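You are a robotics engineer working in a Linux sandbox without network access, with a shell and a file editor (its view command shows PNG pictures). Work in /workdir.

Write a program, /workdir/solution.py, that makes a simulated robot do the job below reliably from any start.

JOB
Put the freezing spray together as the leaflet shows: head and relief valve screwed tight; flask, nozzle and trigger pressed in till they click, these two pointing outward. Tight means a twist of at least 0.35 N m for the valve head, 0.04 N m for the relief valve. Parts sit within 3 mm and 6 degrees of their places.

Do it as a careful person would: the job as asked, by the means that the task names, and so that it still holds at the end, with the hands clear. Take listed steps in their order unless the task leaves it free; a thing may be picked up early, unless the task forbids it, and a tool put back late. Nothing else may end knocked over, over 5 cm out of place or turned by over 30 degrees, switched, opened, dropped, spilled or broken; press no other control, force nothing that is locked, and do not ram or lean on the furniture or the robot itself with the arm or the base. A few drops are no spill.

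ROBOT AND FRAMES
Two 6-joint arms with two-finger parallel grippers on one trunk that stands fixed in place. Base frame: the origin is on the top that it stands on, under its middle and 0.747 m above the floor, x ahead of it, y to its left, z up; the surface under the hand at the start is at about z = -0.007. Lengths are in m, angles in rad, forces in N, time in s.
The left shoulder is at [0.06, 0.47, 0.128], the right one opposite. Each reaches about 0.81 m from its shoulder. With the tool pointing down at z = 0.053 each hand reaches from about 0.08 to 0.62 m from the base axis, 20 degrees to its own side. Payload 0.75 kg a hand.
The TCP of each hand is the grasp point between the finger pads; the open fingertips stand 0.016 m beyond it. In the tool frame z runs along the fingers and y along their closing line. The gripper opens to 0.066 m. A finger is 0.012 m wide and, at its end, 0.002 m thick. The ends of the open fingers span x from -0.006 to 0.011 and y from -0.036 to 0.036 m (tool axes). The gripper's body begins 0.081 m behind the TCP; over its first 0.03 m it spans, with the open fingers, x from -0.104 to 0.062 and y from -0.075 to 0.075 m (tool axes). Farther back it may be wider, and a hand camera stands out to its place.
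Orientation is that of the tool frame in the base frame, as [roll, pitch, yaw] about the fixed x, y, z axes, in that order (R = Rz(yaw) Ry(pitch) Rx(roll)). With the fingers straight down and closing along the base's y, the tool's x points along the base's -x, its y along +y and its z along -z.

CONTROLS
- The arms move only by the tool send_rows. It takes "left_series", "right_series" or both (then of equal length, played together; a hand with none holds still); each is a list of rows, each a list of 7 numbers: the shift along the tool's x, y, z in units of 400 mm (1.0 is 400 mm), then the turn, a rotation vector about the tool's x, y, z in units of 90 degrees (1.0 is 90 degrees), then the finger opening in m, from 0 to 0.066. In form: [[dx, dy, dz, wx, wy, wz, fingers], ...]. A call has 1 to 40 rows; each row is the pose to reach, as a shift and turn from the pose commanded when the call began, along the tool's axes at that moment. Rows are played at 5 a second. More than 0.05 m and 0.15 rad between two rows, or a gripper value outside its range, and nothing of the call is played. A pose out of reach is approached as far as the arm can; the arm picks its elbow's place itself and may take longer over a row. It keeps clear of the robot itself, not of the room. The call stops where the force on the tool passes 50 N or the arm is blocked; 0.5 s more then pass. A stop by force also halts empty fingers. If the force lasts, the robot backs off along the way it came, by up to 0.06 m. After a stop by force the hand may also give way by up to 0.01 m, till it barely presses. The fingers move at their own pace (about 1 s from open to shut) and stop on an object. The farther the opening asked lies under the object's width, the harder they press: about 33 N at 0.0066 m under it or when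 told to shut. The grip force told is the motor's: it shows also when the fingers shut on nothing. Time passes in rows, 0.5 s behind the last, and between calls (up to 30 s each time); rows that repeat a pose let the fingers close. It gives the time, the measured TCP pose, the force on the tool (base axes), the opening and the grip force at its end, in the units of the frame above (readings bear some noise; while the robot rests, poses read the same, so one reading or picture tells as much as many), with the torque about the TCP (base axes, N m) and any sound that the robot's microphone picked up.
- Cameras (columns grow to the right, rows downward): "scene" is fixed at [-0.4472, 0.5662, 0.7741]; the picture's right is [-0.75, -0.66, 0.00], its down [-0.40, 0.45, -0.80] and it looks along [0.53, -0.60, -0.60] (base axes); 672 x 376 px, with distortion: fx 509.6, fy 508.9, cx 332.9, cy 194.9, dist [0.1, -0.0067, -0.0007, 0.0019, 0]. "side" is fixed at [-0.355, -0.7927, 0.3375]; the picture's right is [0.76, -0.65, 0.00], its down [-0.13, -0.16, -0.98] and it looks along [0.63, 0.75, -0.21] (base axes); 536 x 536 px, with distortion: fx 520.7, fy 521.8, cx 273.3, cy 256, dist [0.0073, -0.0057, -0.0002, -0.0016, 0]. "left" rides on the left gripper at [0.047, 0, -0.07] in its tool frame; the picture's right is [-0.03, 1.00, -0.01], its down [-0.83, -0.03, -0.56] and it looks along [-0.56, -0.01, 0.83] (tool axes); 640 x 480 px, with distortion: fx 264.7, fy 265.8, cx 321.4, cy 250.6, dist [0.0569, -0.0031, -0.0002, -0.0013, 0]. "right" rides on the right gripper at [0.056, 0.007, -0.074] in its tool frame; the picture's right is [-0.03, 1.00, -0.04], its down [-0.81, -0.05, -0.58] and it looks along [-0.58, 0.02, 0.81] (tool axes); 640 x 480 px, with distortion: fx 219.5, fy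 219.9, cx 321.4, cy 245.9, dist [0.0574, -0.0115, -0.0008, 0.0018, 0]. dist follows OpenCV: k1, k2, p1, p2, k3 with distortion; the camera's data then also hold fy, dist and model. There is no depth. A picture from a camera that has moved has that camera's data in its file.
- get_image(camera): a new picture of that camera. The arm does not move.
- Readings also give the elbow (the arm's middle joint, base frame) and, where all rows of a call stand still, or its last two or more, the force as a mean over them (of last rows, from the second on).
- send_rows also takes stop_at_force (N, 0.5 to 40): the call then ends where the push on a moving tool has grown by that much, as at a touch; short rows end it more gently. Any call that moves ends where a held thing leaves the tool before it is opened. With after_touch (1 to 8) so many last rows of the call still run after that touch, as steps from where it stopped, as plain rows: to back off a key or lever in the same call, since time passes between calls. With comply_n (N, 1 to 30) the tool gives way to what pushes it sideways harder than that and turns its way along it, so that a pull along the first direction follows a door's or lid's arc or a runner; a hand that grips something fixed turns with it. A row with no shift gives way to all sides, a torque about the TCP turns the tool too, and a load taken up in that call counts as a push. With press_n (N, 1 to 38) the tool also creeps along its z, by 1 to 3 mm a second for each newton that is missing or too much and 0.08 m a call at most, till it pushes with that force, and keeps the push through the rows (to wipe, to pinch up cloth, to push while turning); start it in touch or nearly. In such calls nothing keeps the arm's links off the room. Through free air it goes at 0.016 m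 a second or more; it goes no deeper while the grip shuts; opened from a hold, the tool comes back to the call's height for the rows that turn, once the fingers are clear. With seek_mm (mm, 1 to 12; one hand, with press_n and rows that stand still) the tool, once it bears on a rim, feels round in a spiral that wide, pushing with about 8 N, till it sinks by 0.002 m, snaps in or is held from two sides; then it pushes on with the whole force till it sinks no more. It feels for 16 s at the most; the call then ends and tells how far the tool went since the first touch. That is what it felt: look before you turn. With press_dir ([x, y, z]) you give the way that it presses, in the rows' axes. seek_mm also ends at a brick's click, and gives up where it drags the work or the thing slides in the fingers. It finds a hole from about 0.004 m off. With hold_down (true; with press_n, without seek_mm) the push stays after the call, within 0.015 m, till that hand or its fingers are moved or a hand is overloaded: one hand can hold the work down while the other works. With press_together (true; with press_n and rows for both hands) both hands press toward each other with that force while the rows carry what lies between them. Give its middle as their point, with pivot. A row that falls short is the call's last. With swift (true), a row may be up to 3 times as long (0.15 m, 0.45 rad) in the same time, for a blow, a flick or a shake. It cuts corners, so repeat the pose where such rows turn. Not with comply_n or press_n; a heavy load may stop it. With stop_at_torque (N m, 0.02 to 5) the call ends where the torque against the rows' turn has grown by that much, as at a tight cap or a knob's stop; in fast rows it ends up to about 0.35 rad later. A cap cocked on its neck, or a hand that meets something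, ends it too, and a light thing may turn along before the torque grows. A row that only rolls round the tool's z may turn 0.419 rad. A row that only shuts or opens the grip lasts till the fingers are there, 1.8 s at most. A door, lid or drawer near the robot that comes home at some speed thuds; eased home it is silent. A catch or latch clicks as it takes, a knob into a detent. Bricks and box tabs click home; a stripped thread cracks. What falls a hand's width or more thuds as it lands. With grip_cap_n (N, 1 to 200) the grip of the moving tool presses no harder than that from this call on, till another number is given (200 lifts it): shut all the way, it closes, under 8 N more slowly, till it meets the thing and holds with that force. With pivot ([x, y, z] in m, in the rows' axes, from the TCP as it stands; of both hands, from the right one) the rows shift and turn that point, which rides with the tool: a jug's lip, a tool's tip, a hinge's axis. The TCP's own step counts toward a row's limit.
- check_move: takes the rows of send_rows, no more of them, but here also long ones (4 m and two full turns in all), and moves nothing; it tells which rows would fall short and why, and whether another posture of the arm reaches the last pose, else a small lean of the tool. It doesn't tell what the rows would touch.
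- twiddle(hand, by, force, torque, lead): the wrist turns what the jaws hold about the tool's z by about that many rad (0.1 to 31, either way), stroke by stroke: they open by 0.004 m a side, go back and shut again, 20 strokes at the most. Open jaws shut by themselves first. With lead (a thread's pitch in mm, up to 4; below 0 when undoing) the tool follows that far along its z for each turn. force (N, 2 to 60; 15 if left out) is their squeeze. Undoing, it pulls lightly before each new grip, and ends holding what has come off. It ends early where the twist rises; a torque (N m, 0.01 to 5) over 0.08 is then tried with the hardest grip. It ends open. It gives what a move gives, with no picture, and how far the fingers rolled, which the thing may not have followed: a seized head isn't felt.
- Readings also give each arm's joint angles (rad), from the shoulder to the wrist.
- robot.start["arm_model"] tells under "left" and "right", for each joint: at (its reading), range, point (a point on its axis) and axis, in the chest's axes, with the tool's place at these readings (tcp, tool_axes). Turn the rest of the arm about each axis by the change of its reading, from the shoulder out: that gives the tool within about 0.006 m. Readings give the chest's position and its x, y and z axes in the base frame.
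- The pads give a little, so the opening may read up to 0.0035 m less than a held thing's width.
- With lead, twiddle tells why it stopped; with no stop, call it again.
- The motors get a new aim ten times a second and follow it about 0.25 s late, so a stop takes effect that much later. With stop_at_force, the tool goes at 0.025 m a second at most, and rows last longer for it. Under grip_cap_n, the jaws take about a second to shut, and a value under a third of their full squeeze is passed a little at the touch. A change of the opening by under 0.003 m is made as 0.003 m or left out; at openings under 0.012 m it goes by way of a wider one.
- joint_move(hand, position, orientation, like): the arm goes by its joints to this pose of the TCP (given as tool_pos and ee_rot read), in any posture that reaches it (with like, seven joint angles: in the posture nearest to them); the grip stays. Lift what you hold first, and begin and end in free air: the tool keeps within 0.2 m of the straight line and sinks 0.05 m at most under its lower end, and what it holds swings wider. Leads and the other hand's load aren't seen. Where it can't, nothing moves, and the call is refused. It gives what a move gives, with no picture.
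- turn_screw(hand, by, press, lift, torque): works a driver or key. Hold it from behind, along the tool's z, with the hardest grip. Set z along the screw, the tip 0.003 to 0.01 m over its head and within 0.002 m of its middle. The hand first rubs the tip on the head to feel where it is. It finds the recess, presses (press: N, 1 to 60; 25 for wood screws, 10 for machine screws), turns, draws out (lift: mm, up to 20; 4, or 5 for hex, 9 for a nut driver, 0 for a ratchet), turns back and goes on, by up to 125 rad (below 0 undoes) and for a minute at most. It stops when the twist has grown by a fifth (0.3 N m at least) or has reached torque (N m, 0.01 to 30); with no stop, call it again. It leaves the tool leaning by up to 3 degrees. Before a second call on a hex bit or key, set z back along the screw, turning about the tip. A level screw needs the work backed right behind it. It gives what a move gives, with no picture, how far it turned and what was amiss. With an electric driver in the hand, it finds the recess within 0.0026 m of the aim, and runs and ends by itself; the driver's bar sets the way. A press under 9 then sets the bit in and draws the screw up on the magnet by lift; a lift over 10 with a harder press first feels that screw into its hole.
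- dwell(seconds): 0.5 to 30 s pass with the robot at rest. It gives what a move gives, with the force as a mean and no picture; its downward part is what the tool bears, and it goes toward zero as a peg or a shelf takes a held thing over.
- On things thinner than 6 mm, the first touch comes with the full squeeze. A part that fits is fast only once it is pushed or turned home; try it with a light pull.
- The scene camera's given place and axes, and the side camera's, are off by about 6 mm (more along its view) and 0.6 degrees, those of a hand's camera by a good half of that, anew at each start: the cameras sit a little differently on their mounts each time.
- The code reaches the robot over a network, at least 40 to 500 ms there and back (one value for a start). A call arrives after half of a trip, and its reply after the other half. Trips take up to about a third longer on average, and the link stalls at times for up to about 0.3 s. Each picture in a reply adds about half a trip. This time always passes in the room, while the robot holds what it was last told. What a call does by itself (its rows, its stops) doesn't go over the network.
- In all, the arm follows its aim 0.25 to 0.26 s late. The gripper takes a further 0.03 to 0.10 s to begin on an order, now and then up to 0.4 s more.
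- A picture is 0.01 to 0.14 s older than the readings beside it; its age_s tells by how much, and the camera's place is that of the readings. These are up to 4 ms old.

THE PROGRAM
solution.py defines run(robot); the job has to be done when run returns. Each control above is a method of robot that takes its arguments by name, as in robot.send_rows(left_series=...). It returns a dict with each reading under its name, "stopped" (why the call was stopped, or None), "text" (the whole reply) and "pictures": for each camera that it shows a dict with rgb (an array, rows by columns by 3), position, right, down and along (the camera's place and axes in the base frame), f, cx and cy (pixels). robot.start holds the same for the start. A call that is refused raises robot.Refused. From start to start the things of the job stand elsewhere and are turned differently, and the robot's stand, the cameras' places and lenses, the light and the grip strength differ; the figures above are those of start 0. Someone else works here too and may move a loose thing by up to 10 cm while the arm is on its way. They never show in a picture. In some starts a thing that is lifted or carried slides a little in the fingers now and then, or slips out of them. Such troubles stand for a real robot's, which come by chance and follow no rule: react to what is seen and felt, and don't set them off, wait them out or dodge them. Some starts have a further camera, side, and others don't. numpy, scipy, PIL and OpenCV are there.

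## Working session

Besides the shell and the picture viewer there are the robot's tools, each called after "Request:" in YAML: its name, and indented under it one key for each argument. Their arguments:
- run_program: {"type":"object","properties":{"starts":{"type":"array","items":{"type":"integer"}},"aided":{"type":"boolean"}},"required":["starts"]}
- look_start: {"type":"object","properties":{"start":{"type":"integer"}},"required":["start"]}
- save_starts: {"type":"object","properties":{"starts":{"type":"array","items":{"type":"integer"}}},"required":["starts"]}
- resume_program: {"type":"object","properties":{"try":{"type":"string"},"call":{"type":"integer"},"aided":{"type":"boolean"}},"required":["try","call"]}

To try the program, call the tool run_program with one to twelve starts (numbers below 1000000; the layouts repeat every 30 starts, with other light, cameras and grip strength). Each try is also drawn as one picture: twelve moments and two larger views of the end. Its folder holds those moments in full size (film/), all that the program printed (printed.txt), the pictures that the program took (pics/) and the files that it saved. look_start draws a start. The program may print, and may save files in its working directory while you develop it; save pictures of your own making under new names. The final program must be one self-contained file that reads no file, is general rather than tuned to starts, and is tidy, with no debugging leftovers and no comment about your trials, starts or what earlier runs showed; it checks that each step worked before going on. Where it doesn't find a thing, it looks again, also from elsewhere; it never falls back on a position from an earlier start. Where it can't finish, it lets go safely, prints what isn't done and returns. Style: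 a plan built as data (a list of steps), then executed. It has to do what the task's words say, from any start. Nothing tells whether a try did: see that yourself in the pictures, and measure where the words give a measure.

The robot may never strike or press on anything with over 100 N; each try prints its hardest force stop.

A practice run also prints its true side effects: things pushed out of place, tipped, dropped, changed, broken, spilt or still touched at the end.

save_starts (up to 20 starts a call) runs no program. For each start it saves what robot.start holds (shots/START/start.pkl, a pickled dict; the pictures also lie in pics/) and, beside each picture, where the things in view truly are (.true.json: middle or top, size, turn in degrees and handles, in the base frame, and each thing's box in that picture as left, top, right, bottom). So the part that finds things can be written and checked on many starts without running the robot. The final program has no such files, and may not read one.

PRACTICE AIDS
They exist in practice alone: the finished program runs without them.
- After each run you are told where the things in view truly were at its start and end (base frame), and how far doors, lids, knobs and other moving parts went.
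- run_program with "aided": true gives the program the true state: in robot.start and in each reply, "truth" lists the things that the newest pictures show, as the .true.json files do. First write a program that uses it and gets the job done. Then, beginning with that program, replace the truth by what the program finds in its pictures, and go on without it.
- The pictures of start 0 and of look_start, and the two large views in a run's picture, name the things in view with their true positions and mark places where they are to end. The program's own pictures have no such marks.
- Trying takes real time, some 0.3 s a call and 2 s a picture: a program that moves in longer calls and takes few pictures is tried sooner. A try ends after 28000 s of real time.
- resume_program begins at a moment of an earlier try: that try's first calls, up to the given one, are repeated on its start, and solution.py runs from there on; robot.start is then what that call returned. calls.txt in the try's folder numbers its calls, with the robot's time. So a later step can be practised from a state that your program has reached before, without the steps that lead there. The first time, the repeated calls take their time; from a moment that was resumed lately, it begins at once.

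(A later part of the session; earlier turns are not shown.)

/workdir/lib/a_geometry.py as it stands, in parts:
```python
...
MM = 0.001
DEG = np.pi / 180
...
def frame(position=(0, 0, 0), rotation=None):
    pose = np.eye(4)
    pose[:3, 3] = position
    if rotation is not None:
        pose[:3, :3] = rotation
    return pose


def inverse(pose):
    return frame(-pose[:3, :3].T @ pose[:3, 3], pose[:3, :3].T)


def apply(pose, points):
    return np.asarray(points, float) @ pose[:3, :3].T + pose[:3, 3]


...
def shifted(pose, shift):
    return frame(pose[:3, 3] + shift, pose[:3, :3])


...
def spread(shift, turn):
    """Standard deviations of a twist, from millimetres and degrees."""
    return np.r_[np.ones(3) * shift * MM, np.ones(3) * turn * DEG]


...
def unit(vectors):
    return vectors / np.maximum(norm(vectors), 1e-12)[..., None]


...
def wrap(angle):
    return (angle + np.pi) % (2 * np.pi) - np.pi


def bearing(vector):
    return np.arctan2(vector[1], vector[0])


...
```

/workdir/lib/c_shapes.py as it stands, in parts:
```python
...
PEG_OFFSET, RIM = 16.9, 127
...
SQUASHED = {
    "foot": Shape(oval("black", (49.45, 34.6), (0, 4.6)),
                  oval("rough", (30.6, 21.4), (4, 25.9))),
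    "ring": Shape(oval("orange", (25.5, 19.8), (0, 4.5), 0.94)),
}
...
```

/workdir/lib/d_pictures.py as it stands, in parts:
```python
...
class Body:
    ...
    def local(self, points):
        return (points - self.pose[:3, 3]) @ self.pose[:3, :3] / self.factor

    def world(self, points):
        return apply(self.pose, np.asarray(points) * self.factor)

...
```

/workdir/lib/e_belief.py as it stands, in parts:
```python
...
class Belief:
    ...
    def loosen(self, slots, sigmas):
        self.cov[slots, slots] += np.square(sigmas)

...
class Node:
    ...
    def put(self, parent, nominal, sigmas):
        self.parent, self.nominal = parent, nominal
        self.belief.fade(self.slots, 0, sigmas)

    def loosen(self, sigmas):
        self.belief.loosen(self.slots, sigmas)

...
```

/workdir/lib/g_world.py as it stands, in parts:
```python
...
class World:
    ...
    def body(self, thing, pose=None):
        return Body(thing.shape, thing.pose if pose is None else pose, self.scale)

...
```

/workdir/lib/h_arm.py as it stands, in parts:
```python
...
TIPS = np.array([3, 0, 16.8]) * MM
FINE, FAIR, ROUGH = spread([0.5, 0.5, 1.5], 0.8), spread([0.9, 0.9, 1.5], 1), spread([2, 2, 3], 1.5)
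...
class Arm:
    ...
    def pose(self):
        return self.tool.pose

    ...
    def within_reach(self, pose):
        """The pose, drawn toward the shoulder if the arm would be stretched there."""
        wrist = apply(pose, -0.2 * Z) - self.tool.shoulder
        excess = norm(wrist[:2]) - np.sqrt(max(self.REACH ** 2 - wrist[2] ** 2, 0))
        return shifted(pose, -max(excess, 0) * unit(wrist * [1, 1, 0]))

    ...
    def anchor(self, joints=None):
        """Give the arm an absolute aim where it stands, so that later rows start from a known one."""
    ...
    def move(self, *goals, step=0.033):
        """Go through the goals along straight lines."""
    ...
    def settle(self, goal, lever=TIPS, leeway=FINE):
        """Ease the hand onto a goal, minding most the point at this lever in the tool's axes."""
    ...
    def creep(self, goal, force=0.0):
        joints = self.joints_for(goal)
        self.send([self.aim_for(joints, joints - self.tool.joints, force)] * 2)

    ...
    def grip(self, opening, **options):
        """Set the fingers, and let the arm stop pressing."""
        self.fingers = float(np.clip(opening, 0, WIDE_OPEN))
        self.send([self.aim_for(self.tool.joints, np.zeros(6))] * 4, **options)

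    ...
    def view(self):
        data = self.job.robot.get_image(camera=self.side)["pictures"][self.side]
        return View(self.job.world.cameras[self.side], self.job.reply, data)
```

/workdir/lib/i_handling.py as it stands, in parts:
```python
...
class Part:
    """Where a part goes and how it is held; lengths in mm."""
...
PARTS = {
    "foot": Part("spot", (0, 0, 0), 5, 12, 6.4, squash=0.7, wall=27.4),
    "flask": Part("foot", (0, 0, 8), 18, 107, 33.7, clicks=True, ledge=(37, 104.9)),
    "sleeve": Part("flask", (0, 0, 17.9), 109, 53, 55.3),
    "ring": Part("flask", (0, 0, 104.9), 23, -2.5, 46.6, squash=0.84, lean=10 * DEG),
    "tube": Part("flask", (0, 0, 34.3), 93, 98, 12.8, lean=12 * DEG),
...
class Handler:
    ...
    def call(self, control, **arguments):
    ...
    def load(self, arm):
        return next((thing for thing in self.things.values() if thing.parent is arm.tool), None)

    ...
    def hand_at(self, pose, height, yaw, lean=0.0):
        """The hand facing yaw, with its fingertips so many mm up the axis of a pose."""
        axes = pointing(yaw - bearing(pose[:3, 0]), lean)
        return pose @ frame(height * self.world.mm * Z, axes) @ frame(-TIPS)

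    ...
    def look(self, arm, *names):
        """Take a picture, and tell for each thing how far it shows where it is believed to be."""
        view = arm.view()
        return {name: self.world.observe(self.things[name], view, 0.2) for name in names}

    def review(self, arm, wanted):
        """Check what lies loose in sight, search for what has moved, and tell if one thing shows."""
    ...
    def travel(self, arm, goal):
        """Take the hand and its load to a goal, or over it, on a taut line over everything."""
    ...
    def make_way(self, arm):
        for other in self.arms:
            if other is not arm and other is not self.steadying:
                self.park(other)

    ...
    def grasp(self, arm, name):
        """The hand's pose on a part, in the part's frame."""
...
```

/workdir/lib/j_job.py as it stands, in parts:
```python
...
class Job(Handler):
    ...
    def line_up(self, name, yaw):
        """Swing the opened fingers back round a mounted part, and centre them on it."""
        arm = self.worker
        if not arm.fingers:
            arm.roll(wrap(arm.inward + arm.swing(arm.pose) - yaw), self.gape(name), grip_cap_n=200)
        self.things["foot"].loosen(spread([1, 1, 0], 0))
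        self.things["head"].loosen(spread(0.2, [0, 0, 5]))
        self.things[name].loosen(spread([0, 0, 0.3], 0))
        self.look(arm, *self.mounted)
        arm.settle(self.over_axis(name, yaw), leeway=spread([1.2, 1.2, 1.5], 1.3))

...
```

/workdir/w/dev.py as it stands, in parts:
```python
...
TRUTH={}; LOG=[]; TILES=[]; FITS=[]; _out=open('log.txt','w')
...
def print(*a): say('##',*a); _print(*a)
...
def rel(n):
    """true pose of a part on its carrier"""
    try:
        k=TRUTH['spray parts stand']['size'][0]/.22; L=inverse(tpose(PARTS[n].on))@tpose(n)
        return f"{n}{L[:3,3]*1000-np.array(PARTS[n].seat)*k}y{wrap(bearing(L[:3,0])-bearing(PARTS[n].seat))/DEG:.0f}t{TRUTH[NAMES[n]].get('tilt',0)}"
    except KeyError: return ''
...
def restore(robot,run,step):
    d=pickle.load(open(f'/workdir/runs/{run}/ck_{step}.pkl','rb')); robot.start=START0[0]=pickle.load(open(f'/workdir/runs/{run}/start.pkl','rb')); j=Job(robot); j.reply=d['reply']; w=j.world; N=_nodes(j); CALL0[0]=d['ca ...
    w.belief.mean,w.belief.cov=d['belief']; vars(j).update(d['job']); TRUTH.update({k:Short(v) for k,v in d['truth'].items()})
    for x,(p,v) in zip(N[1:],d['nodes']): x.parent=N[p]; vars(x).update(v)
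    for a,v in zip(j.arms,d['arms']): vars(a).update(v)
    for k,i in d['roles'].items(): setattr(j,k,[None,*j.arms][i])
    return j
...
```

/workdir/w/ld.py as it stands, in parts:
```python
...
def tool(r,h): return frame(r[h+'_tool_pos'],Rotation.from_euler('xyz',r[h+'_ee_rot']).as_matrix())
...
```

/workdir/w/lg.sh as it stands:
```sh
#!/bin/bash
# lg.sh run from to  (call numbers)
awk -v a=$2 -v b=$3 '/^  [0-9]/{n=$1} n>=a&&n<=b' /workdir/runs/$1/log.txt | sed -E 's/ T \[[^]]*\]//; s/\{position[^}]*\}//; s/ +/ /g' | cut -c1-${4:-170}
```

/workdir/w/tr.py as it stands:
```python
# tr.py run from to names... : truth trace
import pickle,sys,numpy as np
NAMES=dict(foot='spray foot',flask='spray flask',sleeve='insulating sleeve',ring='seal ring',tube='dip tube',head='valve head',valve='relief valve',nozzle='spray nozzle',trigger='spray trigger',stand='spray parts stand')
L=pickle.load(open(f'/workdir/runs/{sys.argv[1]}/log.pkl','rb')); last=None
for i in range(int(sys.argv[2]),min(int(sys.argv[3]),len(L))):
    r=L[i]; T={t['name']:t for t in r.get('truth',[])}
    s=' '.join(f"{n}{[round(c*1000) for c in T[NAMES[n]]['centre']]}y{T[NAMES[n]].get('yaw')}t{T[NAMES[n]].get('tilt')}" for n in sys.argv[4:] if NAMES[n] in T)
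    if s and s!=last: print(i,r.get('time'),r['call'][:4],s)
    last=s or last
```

View /workdir/w/a.png

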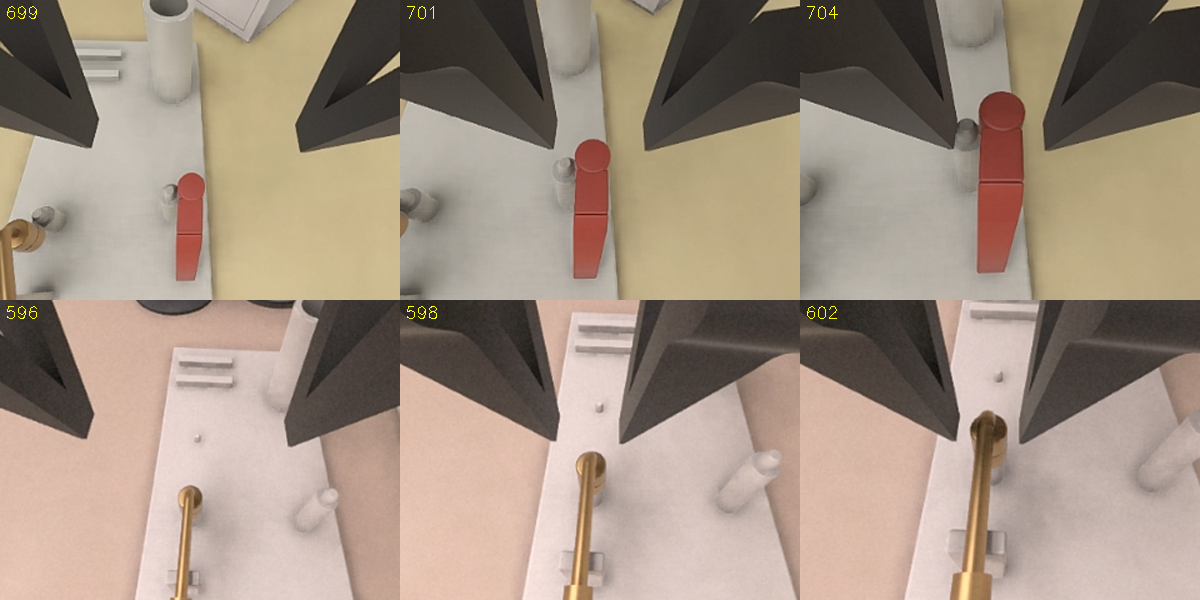

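```bash
cd /workdir; export OMP_NUM_THREADS=1; python w/tr.py 043_start22 0 706 stand nozzle trigger| cut -c1-130 | head -24; python - <<'E'
import json,glob,numpy as np
# rest poses of nozzle / trigger / tube relative to the stand in all layouts
for s in range(30):
    T={}
    for f in glob.glob(f'/workdir/shots/{s}/pics/*.true.json'):
        d=json.load(open(f)); d=d if isinstance(d,list) else d.get('things',d)
        for t in d: T[t['name']]=t
    st=T.get('spray parts stand')
    if not st: continue
    k=st['size'][0]/.22; a=np.radians(st['yaw']); R=np.array([[np.cos(a),-np.sin(a)],[np.sin(a),np.cos(a)]])
    o=[]
    for n,off,rest in (('spray nozzle',-28.5,(55.3,-35.1)),('spray trigger',15.5,(55.3,40))):
        if n not in T: continue
        t=T[n]; b=np.radians(t['yaw']); p=np.array(t['centre'][:2])*1000+off*k*np.array([np.cos(b),np.sin(b)])
        l=R.T@(p-np.array(st['centre'][:2])*1000)/k-rest
        if np.hypot(*l)>2.5 or t.get('tilt',0)>1 or abs(np.sin(b-a))>.15: o.append(f"{n[6:9]} {l.round(0)} y{(t['yaw']-st['yaw']+180)%360-180:.0f} t{t.get('tilt')} z{(t['foot_top_z'][1]-st['foot_top_z'][0])*1000/k:.0f}")
    if o: print(s,*o)
E
```

```text
0 0.0 star stand[215, -153, 44]y-128.0t0 nozzle[138, -208, 40]y-106.0t0 trigger[211, -238, 36]y48.0t0
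202 319.3 send stand[215, -152, 44]y-128.0t0 nozzle[139, -208, 40]y-106.0t0 trigger[211, -238, 36]y48.0t0
213 332.9 send stand[215, -153, 44]y-128.0t0 nozzle[138, -208, 40]y-106.0t0 trigger[210, -238, 36]y48.0t0
359 549.6 send stand[214, -154, 44]y-128.0t0 nozzle[137, -209, 40]y-106.0t0 trigger[209, -239, 36]y48.0t0
703 1118.8 send stand[214, -154, 44]y-128.0t0 nozzle[141, -210, 41]y-88.0t20 trigger[209, -240, 36]y48.0t0
704 None get_ stand[214, -154, 44]y-128.0t0 nozzle[148, -207, 8]y-52.0t101 trigger[209, -239, 36]y48.0t0
705 1120.5 send stand[214, -154, 44]y-128.0t0 nozzle[146, -209, 7]y-51.0t90 trigger[209, -240, 36]y48.0t0
3 tri [12. -1.] y178 t0 z80
6 tri [-14.  -4.] y-180 t0 z80
7 tri [13. -2.] y-178 t4 z80
11 noz [ 54. -15.] y135 t1 z67
13 noz [ 33. -18.] y74 t0 z66
16 tri [-15.   2.] y-158 t4 z80
17 tri [-14.  -2.] y-162 t3 z80
19 tri [5. 9.] y-172 t0 z80
20 tri [11.  1.] y178 t0 z80
22 noz [11. -3.] y22 t0 z67 tri [ 0. 11.] y176 t0 z80
23 noz [44. 21.] y-99 t0 z68
24 tri [10.  6.] y173 t2 z80
26 noz [56.  1.] y-165 t0 z67 tri [9. 6.] y174 t0 z80
28 tri [-14.   2.] y-173 t4 z81
29 tri [7. 7.] y171 t0 z80
```

```bash
cd /workdir && export OMP_NUM_THREADS=1; w/lg.sh 043_start28 496 510 150 | grep -v -E "fit [0-9]+l (foot|sleeve|flask)" | sed -E 's/ z\[[^>]*>//; s/, grip_cap_n//'; echo; w/lg.sh 043_start28 526 532 150 | grep -v -E "fit [0-9]+l (foot|sleeve|flask)" | sed -E 's/ z\[[^>]*>//; s/, grip_cap_n//'; echo;  w/lg.sh 043_start22 627 636 150 | grep -v -E "fit [0-9]+r (foot|sleeve|flask)" | sed -E 's/ z\[[^>]*>//; s/, grip_cap_n//'
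```

```text
 496 t762.5 {left: 8: 24} [115.1 14.6 168.4] F [-1.5, 5.3, -0.1] op14.8 g21.2
turn valve 90: 3 hold 6 valve[0. 0. 0.7]y-115t0 <foot [0.115, 0.016, 0.005] y30.0 t0
 497 t765.8 {left: 8: 200} [115.1 14.5 168.3] F [1.3, 6.4, -0.1] op31.8 g0.1
 fit 498l head sup0.82 seen0.68 len426 m0.4 [ 0. -0. -0.1 0.1 0. 0.2]
 fit 498l valve sup0.83 seen1.00 len112 m0.2 [-0. -0.1 0.1 -0.1 -0.1 0. ]
 499 t769.7 {left: 8: 24} [115.1 14.5 168.2] F [-0.1, 5.5, 0.2] op14.8 g20.8
turn valve 90: 1 hold 8 valve[0. 0. 0.7]y155t0 <foot [0.115, 0.016, 0.005] y30.0 t0
 500 t773.0 {left: 8: 200} [115. 14.3 168.2] F [-0.8, 5.7, 0.1] op31.8 g0.0
 fit 501l head sup0.82 seen0.68 len430 m0.2 [ 0. 0. 0. 0. -0. -0.]
 fit 501l valve sup0.87 seen1.00 len112 m0.3 [ 0. 0. 0.1 -0.1 -0. -0. ]
 502 t776.8 {left: 8: 24} [114.9 14.6 168. ] F [-1.6, 12.2, -0.3] op14.8 g20.7
turn valve 90: 4 hold 8 valve[0. 0. 0.7]y65t0 <foot [0.115, 0.016, 0.005] y30.0 t0
 503 t780.1 {left: 8: 200} [114.3 14.2 168.6] F [-1.2, 13.1, -3.4] op31.8 g0.1
 fit 504l head sup0.80 seen0.68 len435 m0.1 [-0. -0. 0. 0. -0. 0.2]
 fit 504l valve sup0.85 seen1.00 len111 m0.1 [ 0. 0. 0. -0. 0. -0.]
 505 t782.1 {left: 2} [114.9 14.6 168.3] F [-1.1, 7.0, 1.2] op31.8 g0.0
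 506 t785.3 {left: 8: 24} [114.3 14.4 166.3] F [-0.6, -1.0, 4.9] op14.8 g21.1
turn valve 90: 8 hold 6 valve[0. 0. 0.7]y-24t0 <foot [0.115, 0.015, 0.005] y30.0 t0
 507 t788.6 {left: 8: 200} [114.3 14.4 166.3] F [0.5, -3.6, 4.5] op31.8 g0.1
 fit 508l head sup0.82 seen0.68 len436 m0.2 [-0. 0. -0.1 0. -0. 0.1]
 fit 508l valve sup0.86 seen1.00 len113 m0.2 [ 0.1 0.1 -0.2 -0. 0. -0. ]
 509 t793.1 {left: 8: 24} [105.2 16.7 166.7] F [-2.0, 5.5, 2.2] op0.0 g2.5 stopped in row 8 (left hand): the held thing left the tool; the
true valve[0.6 1.3 1.7]y-16t2
## Setback (screw the relief valve on tight): stopped in row 8 (left hand): the held thing left the tool; the commanded pose is now the measured one
== None recover call 509 real 1566 k 0.942
 510 t794.0 joint_movel {} [104.7 16.6 167. ] F [0.9, -9.6, 5.2] op0.0 g1.8

 526 t818.4 {left: 8: 24} [111.9 16.3 168.8] F [-3.5, 9.9, 3.0] op14.4 g20.4
turn valve 90: 20 hold 2 valve[0. 0. 0.7]y-27t1 <foot [0.116, 0.016, 0.008] y28.0 t0
 527 t821.7 {left: 8: 200} [114.8 14.9 168.8] F [-0.7, 2.4, 1.9] op32.6 g0.1
 fit 528l head sup0.83 seen0.69 len441 m1.5 [-0.2 -0.3 0.9 0.3 -0.1 -0.5]
 fit 528l valve sup0.82 seen1.00 len112 m0.5 [-0. -0.1 -0. 0.2 -0.1 0.1]
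 529 t823.7 {left: 2} [116.5 17.2 168.7] F [-0.7, 3.9, -3.5] op32.6 g0.1
 530 t824.7 {left: 2} [116.4 15.6 168.8] F [0.5, -4.9, 1.7] op32.6 g0.1
 531 t828.1 {left: 8: 24} [111.5 15.6 169.1] F [-2.2, -1.0, 3.0] op10.7 g19.6
true valve[0.3 1.4 1.7]y-27t2
## Setback (screw the relief valve on tight): the fingers missed the valve
== None recover call 531 real 1676 k 0.942
 532 t829.0 joint_movel {} [110.6 15.7 169.1] F [-2.0, -0.3, 1.0] op10.4 g19.1

 627 t983.7 {right: 8: 200} [112.6 -5.6 172.3] F [-0.9, -3.9, -0.8] op32.5 g0.1
 fit 628r head sup0.86 seen0.68 len435 m0.5 [ 0. 0.1 -0.1 -0.1 0.1 -0.4]
 fit 628r valve sup0.84 seen1.00 len126 m0.4 [-0.1 -0. 0.2 0. -0.2 -0. ]
 629 t988.2 {right: 8: 24} [111.9 -4.4 172.2] F [0.2, 0.9, 1.3] op15.2 g19.8
turn valve 90: 8 hold 8 valve[-0.8 0.6 0.3]y-5t1 <foot [0.119, -0.011, 0.004] y-178.0 t1
 630 t990.8 {right: 8: 200} [112.2 -6.5 171. ] F [0.3, -5.4, -2.1] op32.2 g0.0
 fit 631r head sup0.87 seen0.66 len427 m0.4 [ 0. 0. -0.1 -0. 0.1 -1.4]
 fit 631r valve sup0.84 seen1.00 len126 m0.3 [-0. 0. 0. 0. -0.2 -0. ]
 632 t992.8 {right: 2} [112.7 -7.2 171.2] F [1.6, 8.7, -2.3] op32.2 g0.0
 633 t994.0 {right: 2} [113.6 -6.8 171.2] F [2.1, 9.7, -1.0] op32.2 g0.0
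 634 t995.2 {right: 2} [113. -6.8 172. ] F [1.4, 11.3, -1.8] op32.2 g0.1
 635 t998.2 {right: 8: 24} [109.7 -3.1 174.7] F [-0.3, 14.7, 0.5] op11.2 g17.4
true valve[-0.8 0.5 1.3]y-4t2
## Setback (screw the relief valve on tight): the fingers missed the valve
== None recover call 635 real 1976 k 0.975
 636 t999.7 joint_mover {} [108.3 0.5 174.8] F [0.8, 11.7, 1.9] op2.5 g1.9
```

```bash
cd /workdir && export OMP_NUM_THREADS=1; w/lg.sh 043_start22 112 138 150 | sed -E 's/ z\[[^>]*>//; s/ op.*//'; python w/tr.py 043_start22 116 140 foot flask sleeve| cut -c1-130 | awk 'NR%2==1'
```

```text
 112 t190.1 {left: 6} [122.2 -4.6 205.3] F [-3.2, 23.3, -10.1]
 113 t191.5 {left: 3} [123.2 -5.3 196.6] F [0.1, -7.1, 7.4]
 fit 114l sleeve sup0.94 seen1.00 len1467 m0.1 [-0. 0. 0. 0. 0. -0.]
 fit 114l foot sup0.83 seen0.47 len365 m1.2 [-0.6 -0.4 0.8 -0. 0.3 0. ]
 fit 114l flask sup0.66 seen0.36 len223 m0.7 [-0.1 0.1 -0.5 -0.1 -0. 0. ]
 115 t193.4 {left: 2} [124.2 -5.2 196.5] F [0.6, 1.8, 3.2]
 116 t194.6 {left: 2} [122.9 -4.7 193.7] F [-2.4, 21.0, -9.6]
 117 t195.8 {left: 2} [122. -5.1 193.8] F [-0.6, 5.1, -4.4]
 118 t197.0 {left: 2} [122.1 -5.3 193.8] F [0.8, -7.6, 1.1]
 119 t198.2 {left: 2} [122.1 -5.3 193.8] F [1.0, -7.8, 0.9]
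 120 t199.3 {left: 2} [122.1 -5.3 193.8] F [1.3, -8.1, 2.2]
 121 t200.5 {left: 2} [124. -5.2 193.6] F [-0.8, 6.2, -7.1]
 122 t201.7 {left: 2} [122.1 -5.4 193.8] F [1.2, -4.0, -1.0]
 123 t202.9 {left: 2} [123.3 -5.5 191.2] F [4.4, -28.5, 8.4]
 124 t204.1 {left: 2} [123. -4.9 188.4] F [4.2, -26.0, 7.5]
 125 t205.3 {left: 2} [122.4 -5.2 185.4] F [1.2, -7.5, 7.4]
 126 t206.4 {left: 2} [123. -4.6 182.3] F [0.9, -1.5, 3.6]
 127 t207.6 {left: 2} [122.8 -5.2 180.3] F [1.5, -7.9, 8.2]
 128 t208.8 {left: 2} [122.2 -4.8 178.5] F [2.5, -7.2, 6.7]
 129 t210.0 {left: 2} [122.2 -5. 178.1] F [-0.7, 0.0, 5.2]
 130 t211.2 {left: 2} [121.9 -5.6 176. ] F [0.5, -6.8, 3.8]
 131 t212.3 {left: 2} [122.7 -5. 174.2] F [3.4, -26.9, 6.1]
 132 t213.5 {left: 2} [122.8 -4.5 169.8] F [1.1, -6.8, 5.8]
 133 t214.7 {left: 2} [123. -4.8 167.5] F [0.7, -6.7, 7.3]
 134 t215.9 {left: 2} [122.8 -5.2 165.9] F [0.6, -6.6, 8.5]
 135 t217.1 {left: 2} [122.8 -5.2 165.9] F [2.4, -17.8, 18.6]
 136 t218.3 {left: 2} [122.9 -5.2 165.6] F [1.4, -17.2, 20.0]
 137 t219.4 {left: 2} [122.9 -5.2 165.6] F [-2.6, 19.8, -0.2]
sink left 80.4 False
true sleeve[ 1.2 -0.7 81.5]y116t0
## Setback (slide the sleeve over the flask): the sleeve caught on its way in
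== None recover call 137 real 355 k 0.975
 138 t220.4 joint_movel {} [122.6 -5. 164.1] F [-1.0, 4.8, -5.4]
116 194.6 send foot[119, -6, 6]y-77.0t0 flask[119, -6, 63]y-105.0t0 sleeve[118, -6, 164]y11.0t1
118 197.0 send foot[119, -6, 6]y-77.0t0 flask[119, -6, 63]y-105.0t0 sleeve[117, -7, 164]y11.0t0
122 201.7 send foot[119, -6, 6]y-77.0t0 flask[119, -6, 63]y-105.0t0 sleeve[118, -7, 164]y11.0t0
124 204.1 send foot[119, -6, 6]y-77.0t0 flask[119, -6, 63]y-105.0t0 sleeve[119, -7, 159]y11.0t0
126 206.4 send foot[119, -6, 6]y-77.0t0 flask[119, -6, 63]y-105.0t0 sleeve[118, -6, 152]y11.0t0
128 208.8 send foot[119, -6, 6]y-77.0t0 flask[119, -6, 63]y-105.0t0 sleeve[118, -7, 149]y11.0t0
130 211.2 send foot[119, -6, 6]y-77.0t0 flask[119, -6, 63]y-105.0t0 sleeve[117, -7, 146]y11.0t0
132 213.5 send foot[119, -6, 6]y-77.0t0 flask[119, -6, 63]y-105.0t0 sleeve[118, -6, 140]y11.0t0
134 215.9 send foot[119, -6, 6]y-77.0t0 flask[119, -6, 63]y-105.0t0 sleeve[118, -7, 136]y11.0t0
139 222.4 send foot[119, -6, 6]y-77.0t0 flask[119, -6, 63]y-105.0t0 sleeve[119, -6, 175]y11.0t0
```

```bash
cd /workdir && export OMP_NUM_THREADS=1; python - <<'E'
import pickle,numpy as np
for run in ('043_start29','043_start22'):
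    L=[r for r in pickle.load(open(f'runs/{run}/log.pkl','rb')) if 'time' in r]
    n=0
    for i,r in enumerate(L):
        if r['call']=='joint_move' and i>1 and n<7:
            o='left' if r['kw']['hand']=='right' else 'right'; n+=1
            print(run[-2:],r['time'],o,*[f"{L[j][o+'_tool_pos'][2]*1000:.1f}{L[j][o+'_ft_force']}" for j in (i-2,i-1,i,i+1)], r['text'].split('\n')[-1][-50:] if 'command' in r['text'] else '')
E
```

```text
29 7.1 left 203.2[0.0, 0.5, -2.4] 219.4[6.3, -6.6, 5.0] 219.4[5.6, -7.4, 5.8] 219.4[6.5, -6.7, 5.4] 
29 92.8 right 214.3[6.8, 8.1, 6.6] 214.3[1.8, -1.6, 0.4] 214.3[1.7, -1.3, 1.1] 214.3[2.9, -1.1, 0.5] 
29 531.3 right 215.8[6.4, 7.7, 6.2] 215.8[6.0, 7.4, 5.5] 215.8[6.4, 6.3, 5.5] 215.8[7.0, 7.0, 4.7] 
29 934.9 left 75.4[-1.7, 8.2, 6.8] 76.2[-0.8, 1.3, 0.5] 80.4[-0.8, 6.0, 4.1] 80.8[-1.4, 4.4, 2.3] 
29 982.2 left 80.8[-1.3, 1.4, 1.9] 80.8[-0.9, 1.9, 2.4] 80.8[-0.8, 2.9, 2.6] 80.8[-0.3, 2.9, 1.9] 
29 1042.8 left 80.8[-0.7, 3.2, 2.7] 80.0[-0.2, 2.9, 1.2] 80.7[-0.5, 3.5, 4.1] 80.7[-0.5, 2.7, 2.2] 
29 1043.7 left 80.0[-0.2, 2.9, 1.2] 80.7[-0.5, 3.5, 4.1] 80.7[-0.5, 2.7, 2.2] 80.8[-0.7, 2.8, 3.3] 
22 7.2 left 203.3[-11.6, 16.4, -11.5] 219.0[7.2, -6.6, 6.7] 219.0[6.9, -7.5, 7.1] 219.0[6.2, -7.6, 5.3] 
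22 220.4 right 211.3[6.1, 7.3, 3.8] 211.3[6.0, 7.2, 3.8] 211.3[6.6, 6.3, 4.8] 211.3[6.3, 6.9, 4.5] 
22 229.1 right 211.3[6.3, 6.5, 4.9] 211.3[5.6, 7.3, 5.0] 211.3[6.1, 6.8, 5.6] 211.3[5.8, 5.9, 4.2] 
22 339.7 left 214.7[7.2, -8.3, 6.3] 214.7[6.6, -7.6, 6.1] 214.7[6.6, -7.3, 5.5] 214.7[6.6, -6.6, 6.0] 
22 670.1 right 213.1[7.3, 6.5, 4.3] 213.1[6.3, 6.4, 4.6] 213.0[6.4, 5.8, 5.0] 213.0[7.2, 6.8, 4.3] 
22 999.7 left 62.8[0.2, 3.0, 8.8] 64.0[0.1, -3.2, 7.4] 64.1[0.2, 2.1, 11.1] 64.8[0.4, -0.1, 6.5] 
22 1125.8 left 63.8[-2.2, 9.1, 8.4] 63.8[-2.4, 9.3, 7.4] 63.8[-2.9, 9.2, 8.7] 63.8[-2.5, 8.7, 7.9] 
```

```bash
cd /workdir && cat w/x1.py | head -20; cat w/build.sh; cat w/ed.py; grep -h "== 4 mount ring" runs/043_start{7,19,22,28,6,29}/log.txt | head -20; python - <<'E'
import json,glob,numpy as np
o=[]
for s in range(30):
    T={}
    for f in glob.glob(f'/workdir/shots/{s}/pics/*.true.json'):
        d=json.load(open(f)); d=d if isinstance(d,list) else d.get('things',d)
        for t in d: T[t['name']]=t
    st=T.get('spray parts stand')
    k=st['size'][0]/.22; a=np.radians(st['yaw']); R=np.array([[np.cos(a),-np.sin(a)],[np.sin(a),np.cos(a)]])
    r=''
    for n,rest in (('seal ring',(-75,-31)),('relief valve',(-5,-35))):
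      if n in T:
        t=T[n]; l=R.T@(np.array(t['centre'][:2])-st['centre'][:2])*1000/k-rest
        if np.hypot(*l)>2.5: r+=f" {n[-4:]}{l.round(0)}z{(t['centre'][2]-st['foot_top_z'][0])*1000/k:.0f}"
    if r: o.append(f'{s}:{r}')
print(*o,sep='\n')
E
```

```text
def run(robot):
    execute(restore(robot,'038_start1',4),PLAN[4:])
#!/bin/bash
# build.sh [final | experiment files...]
cd /workdir
if [ "$1" = final ]; then cat lib/*.py > solution.py; else cat lib/*.py "$@" w/dev.py > solution.py; fi
python3 -m py_compile solution.py && wc -l solution.py
def ed(p,*pairs):
    p='/workdir/'+p; s=open(p).read()
    for a,b in zip(pairs[::2],pairs[1::2]):
        assert s.count(a)==1,(s.count(a),a)
        s=s.replace(a,b)
    open(p,'w').write(s)
def meth(p,name,new):
    """replace a whole method"""
    import re
    p='/workdir/'+p; s=open(p).read(); assert s.count(f'    def {name}(')==1,name
    i=s.index(f'    def {name}('); m=re.compile(r'\n\n+(?=    [d@#]|[^ \n])').search(s,i); j=m.start()+1 if m else len(s)
    open(p,'w').write(s[:i]+new.strip('\n')+'\n'+s[j:] if new else s[:i]+s[j+1:])
== 4 mount ring call 144 real 351 k 0.935
== 4 mount ring call 169 real 398 k 0.934
== 4 mount ring call 212 real 452 k 0.934
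== 4 mount ring call 256 real 507 k 0.934
== 4 mount ring call 241 real 417 k 0.967
== 4 mount ring call 276 real 486 k 0.967
== 4 mount ring call 323 real 564 k 0.967
== 4 mount ring call 367 real 619 k 0.967
== 4 mount ring call 192 real 448 k 0.975
== 4 mount ring call 221 real 493 k 0.974
== 4 mount ring call 152 real 349 k 0.942
== 4 mount ring call 164 real 422 k 0.956
== 4 mount ring call 187 real 400 k 0.976Traceback (most recent call last):
  File "<stdin>", line 9, in <module>
TypeError: 'NoneType' object is not subscriptable
```

```bash
cd /workdir && python - <<'E'
import json,glob,numpy as np
o=[]
for s in range(30):
    T={}
    for f in glob.glob(f'/workdir/shots/{s}/pics/*.true.json'):
        d=json.load(open(f)); d=d if isinstance(d,list) else d.get('things',d)
        for t in d: T[t['name']]=t
    st=T.get('spray parts stand')
    if not st: o.append(f'{s}: no stand'); continue
    k=st['size'][0]/.22; a=np.radians(st['yaw']); R=np.array([[np.cos(a),-np.sin(a)],[np.sin(a),np.cos(a)]])
    r=''
    for n,rest in (('seal ring',(-75,-31)),('relief valve',(-5,-35))):
      if n in T:
        t=T[n]; l=R.T@(np.array(t['centre'][:2])-st['centre'][:2])*1000/k-rest
        if np.hypot(*l)>2.5: r+=f" {n[-4:]}{l.round(0)}z{(t['centre'][2]-st['foot_top_z'][0])*1000/k:.0f}"
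    if r: o.append(f'{s}:{r}')
print(*o,sep=' | ')
E
cat > w/x1.py <<'E'

def rs(j,arm,label):
    t=TRUTH['seal ring']; c=np.array(t['corners']); n=unit(np.cross(c[2]-c[0],c[3]-c[1])); n=n*np.sign(n[2]); B=inverse(arm.pose)
    print(label,f"t{j.reply['time']:.0f} op{arm.tool.opening/j.world.mm:.1f}",(apply(B,np.array(t['centre']))-TIPS)*1000,(B[:3,:3]@n)[:2]/DEG,f"top+{(t['top_z']-t['centre'][2])*1000:.0f}",rel('ring'))
def run(robot):
    n=[r for r in ('043_start7','043_start19','043_start22','043_start28','043_start6','043_start29') if abs(pickle.load(open(f'/workdir/runs/{r}/ck_4.pkl','rb'))['reply']['left_tool_pos'][0]-robot.dwell(seconds=.5)['left_tool_pos'][0])<.0004][0]
    j=restore(robot,n,4); arm=j.worker; ring=j.things['ring']; mm=j.world.mm
    for a in j.arms: a.anchor()
    j.make_way(arm)
    PARTS['ring']=Part("flask", (0, 0, 104.9), 23, -3.5, 46.6)
    g=j.grasp(arm,'ring')
    j.travel(arm, arm.within_reach(shifted(ring.pose@g,.075*Z))); j.review(arm,'ring')
    g=j.grasp(arm,'ring')
    arm.move(shifted(ring.pose@g,.03*Z),step=.02); j.look(arm,'ring','stand')
    arm.fingers=16*mm
    arm.settle(shifted(ring.pose@g,.012*Z),leeway=FAIR); j.look(arm,'ring')
    arm.settle(ring.pose@g,leeway=spread(.8,1)); rs(j,arm,'down')
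    arm.grip(33*mm); rs(j,arm,'spread'); arm.view()
    ring.put(arm.tool,inverse(arm.pose)@ring.pose,spread(.5,1)); SQUASHED.pop('ring')
    arm.move(shifted(arm.pose,.025*Z),step=.008); rs(j,arm,'up'); arm.view()
    fl=j.things['flask']; yaw=arm.inward
    j.travel(arm,j.hand_at(fl.pose,RIM+15,yaw)); rs(j,arm,'over'); j.look(arm,*j.mounted)
    arm.settle(j.hand_at(fl.pose,RIM+5,yaw)); j.look(arm,*j.mounted); rs(j,arm,'near')
    for i in range(2): j.call('dwell',seconds=15); rs(j,arm,'dwell')
    arm.settle(j.hand_at(fl.pose,RIM+.5,yaw),leeway=spread(.6,1)); arm.view(); rs(j,arm,'at')
    arm.grip(22*mm); arm.view(); rs(j,arm,'let')
    arm.move(j.hand_at(fl.pose,RIM+20,yaw)); arm.view(); rs(j,arm,'end')
E
w/build.sh w/x1.py
```

```text
0: alve[ 21. -16.]z24 | 1: ring[ 3. -2.]z17 alve[-6.  7.]z24 | 3: ring[ 2. -3.]z17 alve[ 18. -23.]z24 | 4: ring[2. 4.]z17 alve[11.  2.]z23 | 5: ring[-4. -1.]z18 alve[ 21. -12.]z24 | 6: ring[-3. -4.]z18 alve[17. -3.]z23 | 7: ring[-2. -4.]z17 alve[-21.  19.]z23 | 8: ring[2. 2.]z17 alve[ 15. -16.]z23 | 9: ring[-4.  1.]z18 alve[-9. -3.]z24 | 10: ring[-5. -2.]z17 alve[  5. -10.]z24 | 11: ring[-2. -2.]z18 alve[ -5. -17.]z23 | 12: ring[-4. -3.]z18 alve[ 8. -5.]z24 | 13: ring[3. 1.]z18 alve[-4. 13.]z23 | 14: ring[-0.  4.]z17 alve[-21.  11.]z24 | 15: ring[0. 3.]z18 alve[11.  4.]z24 | 16: ring[-5. -1.]z18 alve[-23.  13.]z23 | 17: ring[3. 2.]z18 alve[ 1. 11.]z23 | 18: ring[ 2. -4.]z18 alve[12. -3.]z24 | 19: ring[-2. -3.]z19 alve[22. -3.]z24 | 20: ring[ 2. -3.]z18 alve[18. -9.]z23 | 21: ring[-2. -2.]z18 alve[-5. 23.]z24 | 22: ring[ 4. -1.]z18 alve[-23.  -9.]z24 | 23: ring[-4.  2.]z18 alve[ 10. -21.]z24 | 24: ring[ 4. -1.]z17 alve[ 8. 10.]z23 | 25: ring[4. 2.]z18 alve[10. -2.]z24 | 26: ring[-4.  3.]z18 alve[-16.  15.]z24 | 27: no stand | 28: ring[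 1. -3.]z18 alve[-13.  21.]z23 | 29: ring[-5.  1.]z18 alve[  7. -22.]z23
2055 solution.py
```

Request:
resume_program:
  try: "043_start7"
  call: 144
  aided: true

```text
start 7: the program ran to its end; ended at 315 s after 56 calls; force stops 0; side effects: none; picture: runs/044_start7/film.png
truly, at the start (base frame, m): spray foot middle [0.154, -0.103, 0.009], turned 90.0 degrees; insulating sleeve middle [0.202, -0.357, 0.032], turned 133.0 degrees; seal ring middle [0.165, 0.04, 0.013]; dip tube middle [0.094, 0.063, 0.057], turned 171.0 degrees; spray flask middle [0.108, -0.245, 0.056], turned 113.0 degrees; valve head middle [0.216, -0.256, 0.019], turned 126.0 degrees; relief valve middle [0.146, 0.087, 0.019], turned -108.0 degrees; spray nozzle middle [0.159, 0.19, 0.042], turned 92.0 degrees; spray trigger middle [0.091, 0.188, 0.036], turned -86.0 degrees; spray parts stand middle [0.13, 0.111, 0.045], turned 92.0 degrees
truly, at the end (base frame, m): spray foot middle [0.094, -0.052, 0.009], turned 70.0 degrees; insulating sleeve middle [0.094, -0.052, 0.056], turned 53.0 degrees; seal ring middle [0.096, -0.053, 0.104]; dip tube middle [0.094, 0.057, 0.057], turned 171.0 degrees; spray flask middle [0.094, -0.052, 0.064], turned 93.0 degrees; valve head middle [0.216, -0.256, 0.019], turned 126.0 degrees; relief valve middle [0.146, 0.08, 0.019], turned -108.0 degrees; spray nozzle middle [0.159, 0.184, 0.042], turned 92.0 degrees; spray trigger middle [0.098, 0.182, 0.011], turned -48.0 degrees; spray parts stand middle [0.13, 0.104, 0.045], turned 92.0 degrees; leaflet middle [-0.222, -0.024, 0.132], turned 98.0 degrees
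down t251 op15.9 [ 2.9  0.4 -1.8] [0.1 0.5] top+2 ring[ 88.2 -75.7 -91.4]y-93t0
spread t252 op32.8 [ 2.8  0.3 -1.5] [-1.2  1.6] top+2 ring[ 89.2 -75.8 -91.4]y-93t0
up t254 op33.2 [ 3.   0.9 -1.1] [-2.1  0.8] top+3 ring[ 93.2 -75.  -75.4]y-93t0
over t261 op33.2 [ 0.2 -2.4 -0.7] [-1.9  1.1] top+2 ring[ 4.   0.8 25.6]y-93t0
near t270 op33.2 [ 1.  -1.8 -2.8] [-1.1  0.6] top+2 ring[ 0.   0.  22.6]y-93t0
dwell t287 op33.2 [ 1.  -1.8 -2.8] [0.3 1.4] top+2 ring[ 0.   0.  22.6]y-93t0
dwell t302 op33.2 [ 1.  -1.8 -2.8] [0.3 1.4] top+2 ring[ 0.   0.  22.6]y-93t0
at t311 op33.2 [ 0.5 -1.8 -3.2] [-0.1  0.6] top+2 ring[ 1.  -0.1 19.6]y-93t0
let t313 op22.3 [-1.9  0.2 17.8] [3.4 3.3] top+2 ring[-1.1 -1.9 -0.4]y-93t0
end t315 op22.3 [-6.2  0.2 31.3] [3.2 3.4] top+2 ring[-1.1 -1.9 -0.4]y-93t0
57 calls, 182 s, cpu 3 s
```

```bash
cd /workdir && export OMP_NUM_THREADS=1; python w/tr.py 044_start7 0 60 stand trigger | cut -c1-130; python w/tr.py 043_start7 0 146 stand trigger | cut -c1-130;  w/lg.sh 044_start7 145 166 130 | grep -v " fit"
```

```text
0 217.8 star stand[130, 111, 45]y92.0t0 trigger[91, 188, 36]y-86.0t4
26 252.2 send stand[130, 104, 45]y92.0t0 trigger[98, 182, 11]y-48.0t51
0 0.0 star stand[130, 111, 45]y92.0t0 trigger[91, 188, 36]y-86.0t4
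 151 t226.1 joint_movel {} [178.6 381.7 216.2] F [-0.5, -0.8, 0.4] op66.0 g0.1
 152 t227.1 joint_mover {} [ 82.7 -136.7 171. ] F [1.4, 1.3, -2.0] op65.7 g0.0
 153 t229.8 {right: 10} [ 178.2 -376.3 219.9] F [4.8, 7.7, 4.8] op65.7 g0.0
 154 t234.2 {left: 18} [170.3 47.6 95.7] F [-4.9, 18.2, -3.6] op66.0 g0.1
 156 t236.7 {left: 5} [170.9 46.8 54. ] F [-0.4, -3.5, 6.3] op66.0 g0.1
 158 t239.0 {left: 3} [171.4 47.3 35.3] F [0.6, -4.1, 6.6] op14.6 g0.1
 159 t240.2 {left: 2} [171. 48.4 33.8] F [-2.0, 8.3, 1.6] op14.6 g0.0
 161 t241.8 {left: 3} [171.6 46.9 26.9] F [1.3, -4.9, 14.0] op13.9 g0.1
 162 t242.9 {left: 2} [171.6 47.2 27. ] F [-4.4, 15.0, 5.8] op14.9 g0.2
 163 t244.1 {left: 2} [171.6 47.2 27. ] F [-3.8, 12.9, 6.8] op14.6 g0.3
 164 t245.2 {left: 2} [171.6 47.2 27. ] F [-4.1, 10.6, 9.2] op14.9 g0.9
 165 t246.3 {left: 2} [171.7 47.2 27. ] F [-1.6, 2.6, 10.8] op14.9 g0.4
 166 t247.4 {left: 2} [171.7 47.2 27. ] F [-3.9, 13.1, 10.1] op14.9 g0.0
```

```bash
cd /workdir && cat > w/x2.py <<'E'

def run(robot):
    j=restore(robot,'043_start7',4); arm=j.worker; ring=j.things['ring']; mm=j.world.mm; st=j.things['stand']
    for a in j.arms: a.anchor()
    j.make_way(arm)
    yaw=bearing(st.pose[:3,1]); yaw+=np.pi*(abs(wrap(yaw-arm.inward))>np.pi/2+.2)
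    def at(x,z,lean=0): return j.hand_at(st.pose@frame(np.array([-74.7,-35,0])*mm),z,yaw,lean)@frame(x*MM*X)
    j.travel(arm,at(0,90)); j.review(arm,'ring')
    arm.move(at(0,45),step=.02); j.look(arm,'ring','stand')
    arm.grip(16*mm)
    for x in (0,1.5,3,4.5,-1.5,-3):
        arm.settle(at(x,24),leeway=FAIR); st.loosen(spread([1,1,0],[0,0,.5])); j.look(arm,'ring','stand')
        arm.settle(at(x,18))
        for z in (15,13,11,9):
            arm.creep(at(x,z)); p=j.world.body(st).local(apply(arm.pose,TIPS))
            if p[2]>z+3: break
        print(x,'tool x',f"{(inverse(at(0,0))@arm.pose)[0,3]*1000:.1f}",p,TRUTH['spray parts stand'],st.pose[:3,3]*1000)
    arm.move(at(0,45),step=.02)
E
w/build.sh w/x2.py
```

```text
2046 solution.py
```

Request:
resume_program:
  try: "043_start7"
  call: 144
  aided: true

```text
start 7: the program ran to its end; ended at 309 s after 80 calls; force stops 0; side effects: none; picture: runs/045_start7/film.png
truly, at the start (base frame, m): spray foot middle [0.154, -0.103, 0.009], turned 90.0 degrees; insulating sleeve middle [0.202, -0.357, 0.032], turned 133.0 degrees; seal ring middle [0.165, 0.04, 0.013]; dip tube middle [0.094, 0.063, 0.057], turned 171.0 degrees; spray flask middle [0.108, -0.245, 0.056], turned 113.0 degrees; valve head middle [0.216, -0.256, 0.019], turned 126.0 degrees; relief valve middle [0.146, 0.087, 0.019], turned -108.0 degrees; spray nozzle middle [0.159, 0.19, 0.042], turned 92.0 degrees; spray trigger middle [0.091, 0.188, 0.036], turned -86.0 degrees; spray parts stand middle [0.13, 0.111, 0.045], turned 92.0 degrees
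truly, at the end (base frame, m): spray foot middle [0.094, -0.052, 0.009], turned 70.0 degrees; insulating sleeve middle [0.094, -0.053, 0.056], turned 53.0 degrees; seal ring middle [0.165, 0.04, 0.013]; dip tube middle [0.094, 0.062, 0.057], turned 171.0 degrees; spray flask middle [0.094, -0.052, 0.064], turned 93.0 degrees; valve head middle [0.216, -0.256, 0.019], turned 126.0 degrees; relief valve middle [0.147, 0.086, 0.019], turned -108.0 degrees; spray nozzle middle [0.16, 0.19, 0.042], turned 92.0 degrees; spray trigger middle [0.108, 0.192, 0.01], turned -125.0 degrees; spray parts stand middle [0.13, 0.111, 0.045], turned 92.0 degrees; leaflet middle [-0.222, -0.024, 0.132], turned 98.0 degrees
0 tool x 0.8 [-76.9 -35.9  17.5] <stand [0.13, 0.111, 0.045] y92.0 t0 z[-0.004, 0.094]> [132.6 110.2  -5.3]
1.5 tool x 1.6 [-75.6 -36.7  17.5] <stand [0.13, 0.111, 0.045] y92.0 t0 z[-0.004, 0.094]> [132.6 110.5  -5.3]
3 tool x 3.5 [-75.7 -38.8  18. ] <stand [0.13, 0.111, 0.045] y92.0 t0 z[-0.004, 0.094]> [132.5 110.4  -5.4]
4.5 tool x 4.4 [-75.2 -39.7  17.5] <stand [0.13, 0.111, 0.045] y92.0 t0 z[-0.003, 0.094]> [132.5 110.3  -5.4]
-1.5 tool x -1.2 [-76.4 -33.8  17.9] <stand [0.13, 0.111, 0.045] y92.0 t0 z[-0.004, 0.094]> [132.7 110.2  -5.4]
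-3 tool x -3.0 [-76.6 -31.8  17.5] <stand [0.13, 0.111, 0.045] y92.0 t0 z[-0.003, 0.094]> [132.7 110.2  -5.4]
81 calls, 108 s, cpu 2 s
```

```bash
cd /workdir && sed -i 's/yaw=bearing(st.pose\[:3,1\])/yaw=bearing(st.pose[:3,0])/; s/,TRUTH\[.spray parts stand.\],st.pose\[:3,3\]\*1000)/,TRUTH["spray parts stand"]["centre"],TRUTH["spray trigger"]["tilt"])/' w/x2.py && w/build.sh w/x2.py
```

```text
2046 solution.py
```

Request:
resume_program:
  try: "043_start7"
  call: 144
  aided: true

```text
start 7: the program ran to its end; ended at 306 s after 77 calls; force stops 0; side effects: none; picture: runs/046_start7/film.png
truly, at the start (base frame, m): spray foot middle [0.154, -0.103, 0.009], turned 90.0 degrees; insulating sleeve middle [0.202, -0.357, 0.032], turned 133.0 degrees; seal ring middle [0.165, 0.04, 0.013]; dip tube middle [0.094, 0.063, 0.057], turned 171.0 degrees; spray flask middle [0.108, -0.245, 0.056], turned 113.0 degrees; valve head middle [0.216, -0.256, 0.019], turned 126.0 degrees; relief valve middle [0.146, 0.087, 0.019], turned -108.0 degrees; spray nozzle middle [0.159, 0.19, 0.042], turned 92.0 degrees; spray trigger middle [0.091, 0.188, 0.036], turned -86.0 degrees; spray parts stand middle [0.13, 0.111, 0.045], turned 92.0 degrees
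truly, at the end (base frame, m): spray foot middle [0.094, -0.052, 0.009], turned 70.0 degrees; insulating sleeve middle [0.094, -0.053, 0.056], turned 53.0 degrees; seal ring middle [0.166, 0.041, 0.013]; dip tube middle [0.095, 0.064, 0.057], turned 172.0 degrees; spray flask middle [0.094, -0.052, 0.064], turned 93.0 degrees; valve head middle [0.216, -0.256, 0.019], turned 126.0 degrees; relief valve middle [0.147, 0.087, 0.019], turned -108.0 degrees; spray nozzle middle [0.159, 0.191, 0.042], turned 93.0 degrees; spray trigger middle [0.108, 0.192, 0.01], turned -125.0 degrees; spray parts stand middle [0.13, 0.112, 0.045], turned 93.0 degrees; leaflet middle [-0.222, -0.024, 0.132], turned 98.0 degrees
0 tool x -1.1 [-76.1 -34.8  12.7] [0.13, 0.111, 0.045] 4
1.5 tool x 1.1 [-73.6 -35.   12.7] [0.13, 0.111, 0.045] 90
3 tool x 2.7 [-72.  -35.   17.7] [0.13, 0.113, 0.045] 90
4.5 tool x 4.4 [-70.  -35.3  17.8] [0.13, 0.113, 0.045] 90
-1.5 tool x -2.5 [-77.6 -35.6  17.7] [0.13, 0.113, 0.045] 90
-3 tool x -4.4 [-79.6 -35.2  17.5] [0.13, 0.112, 0.045] 90
78 calls, 107 s, cpu 3 s
```

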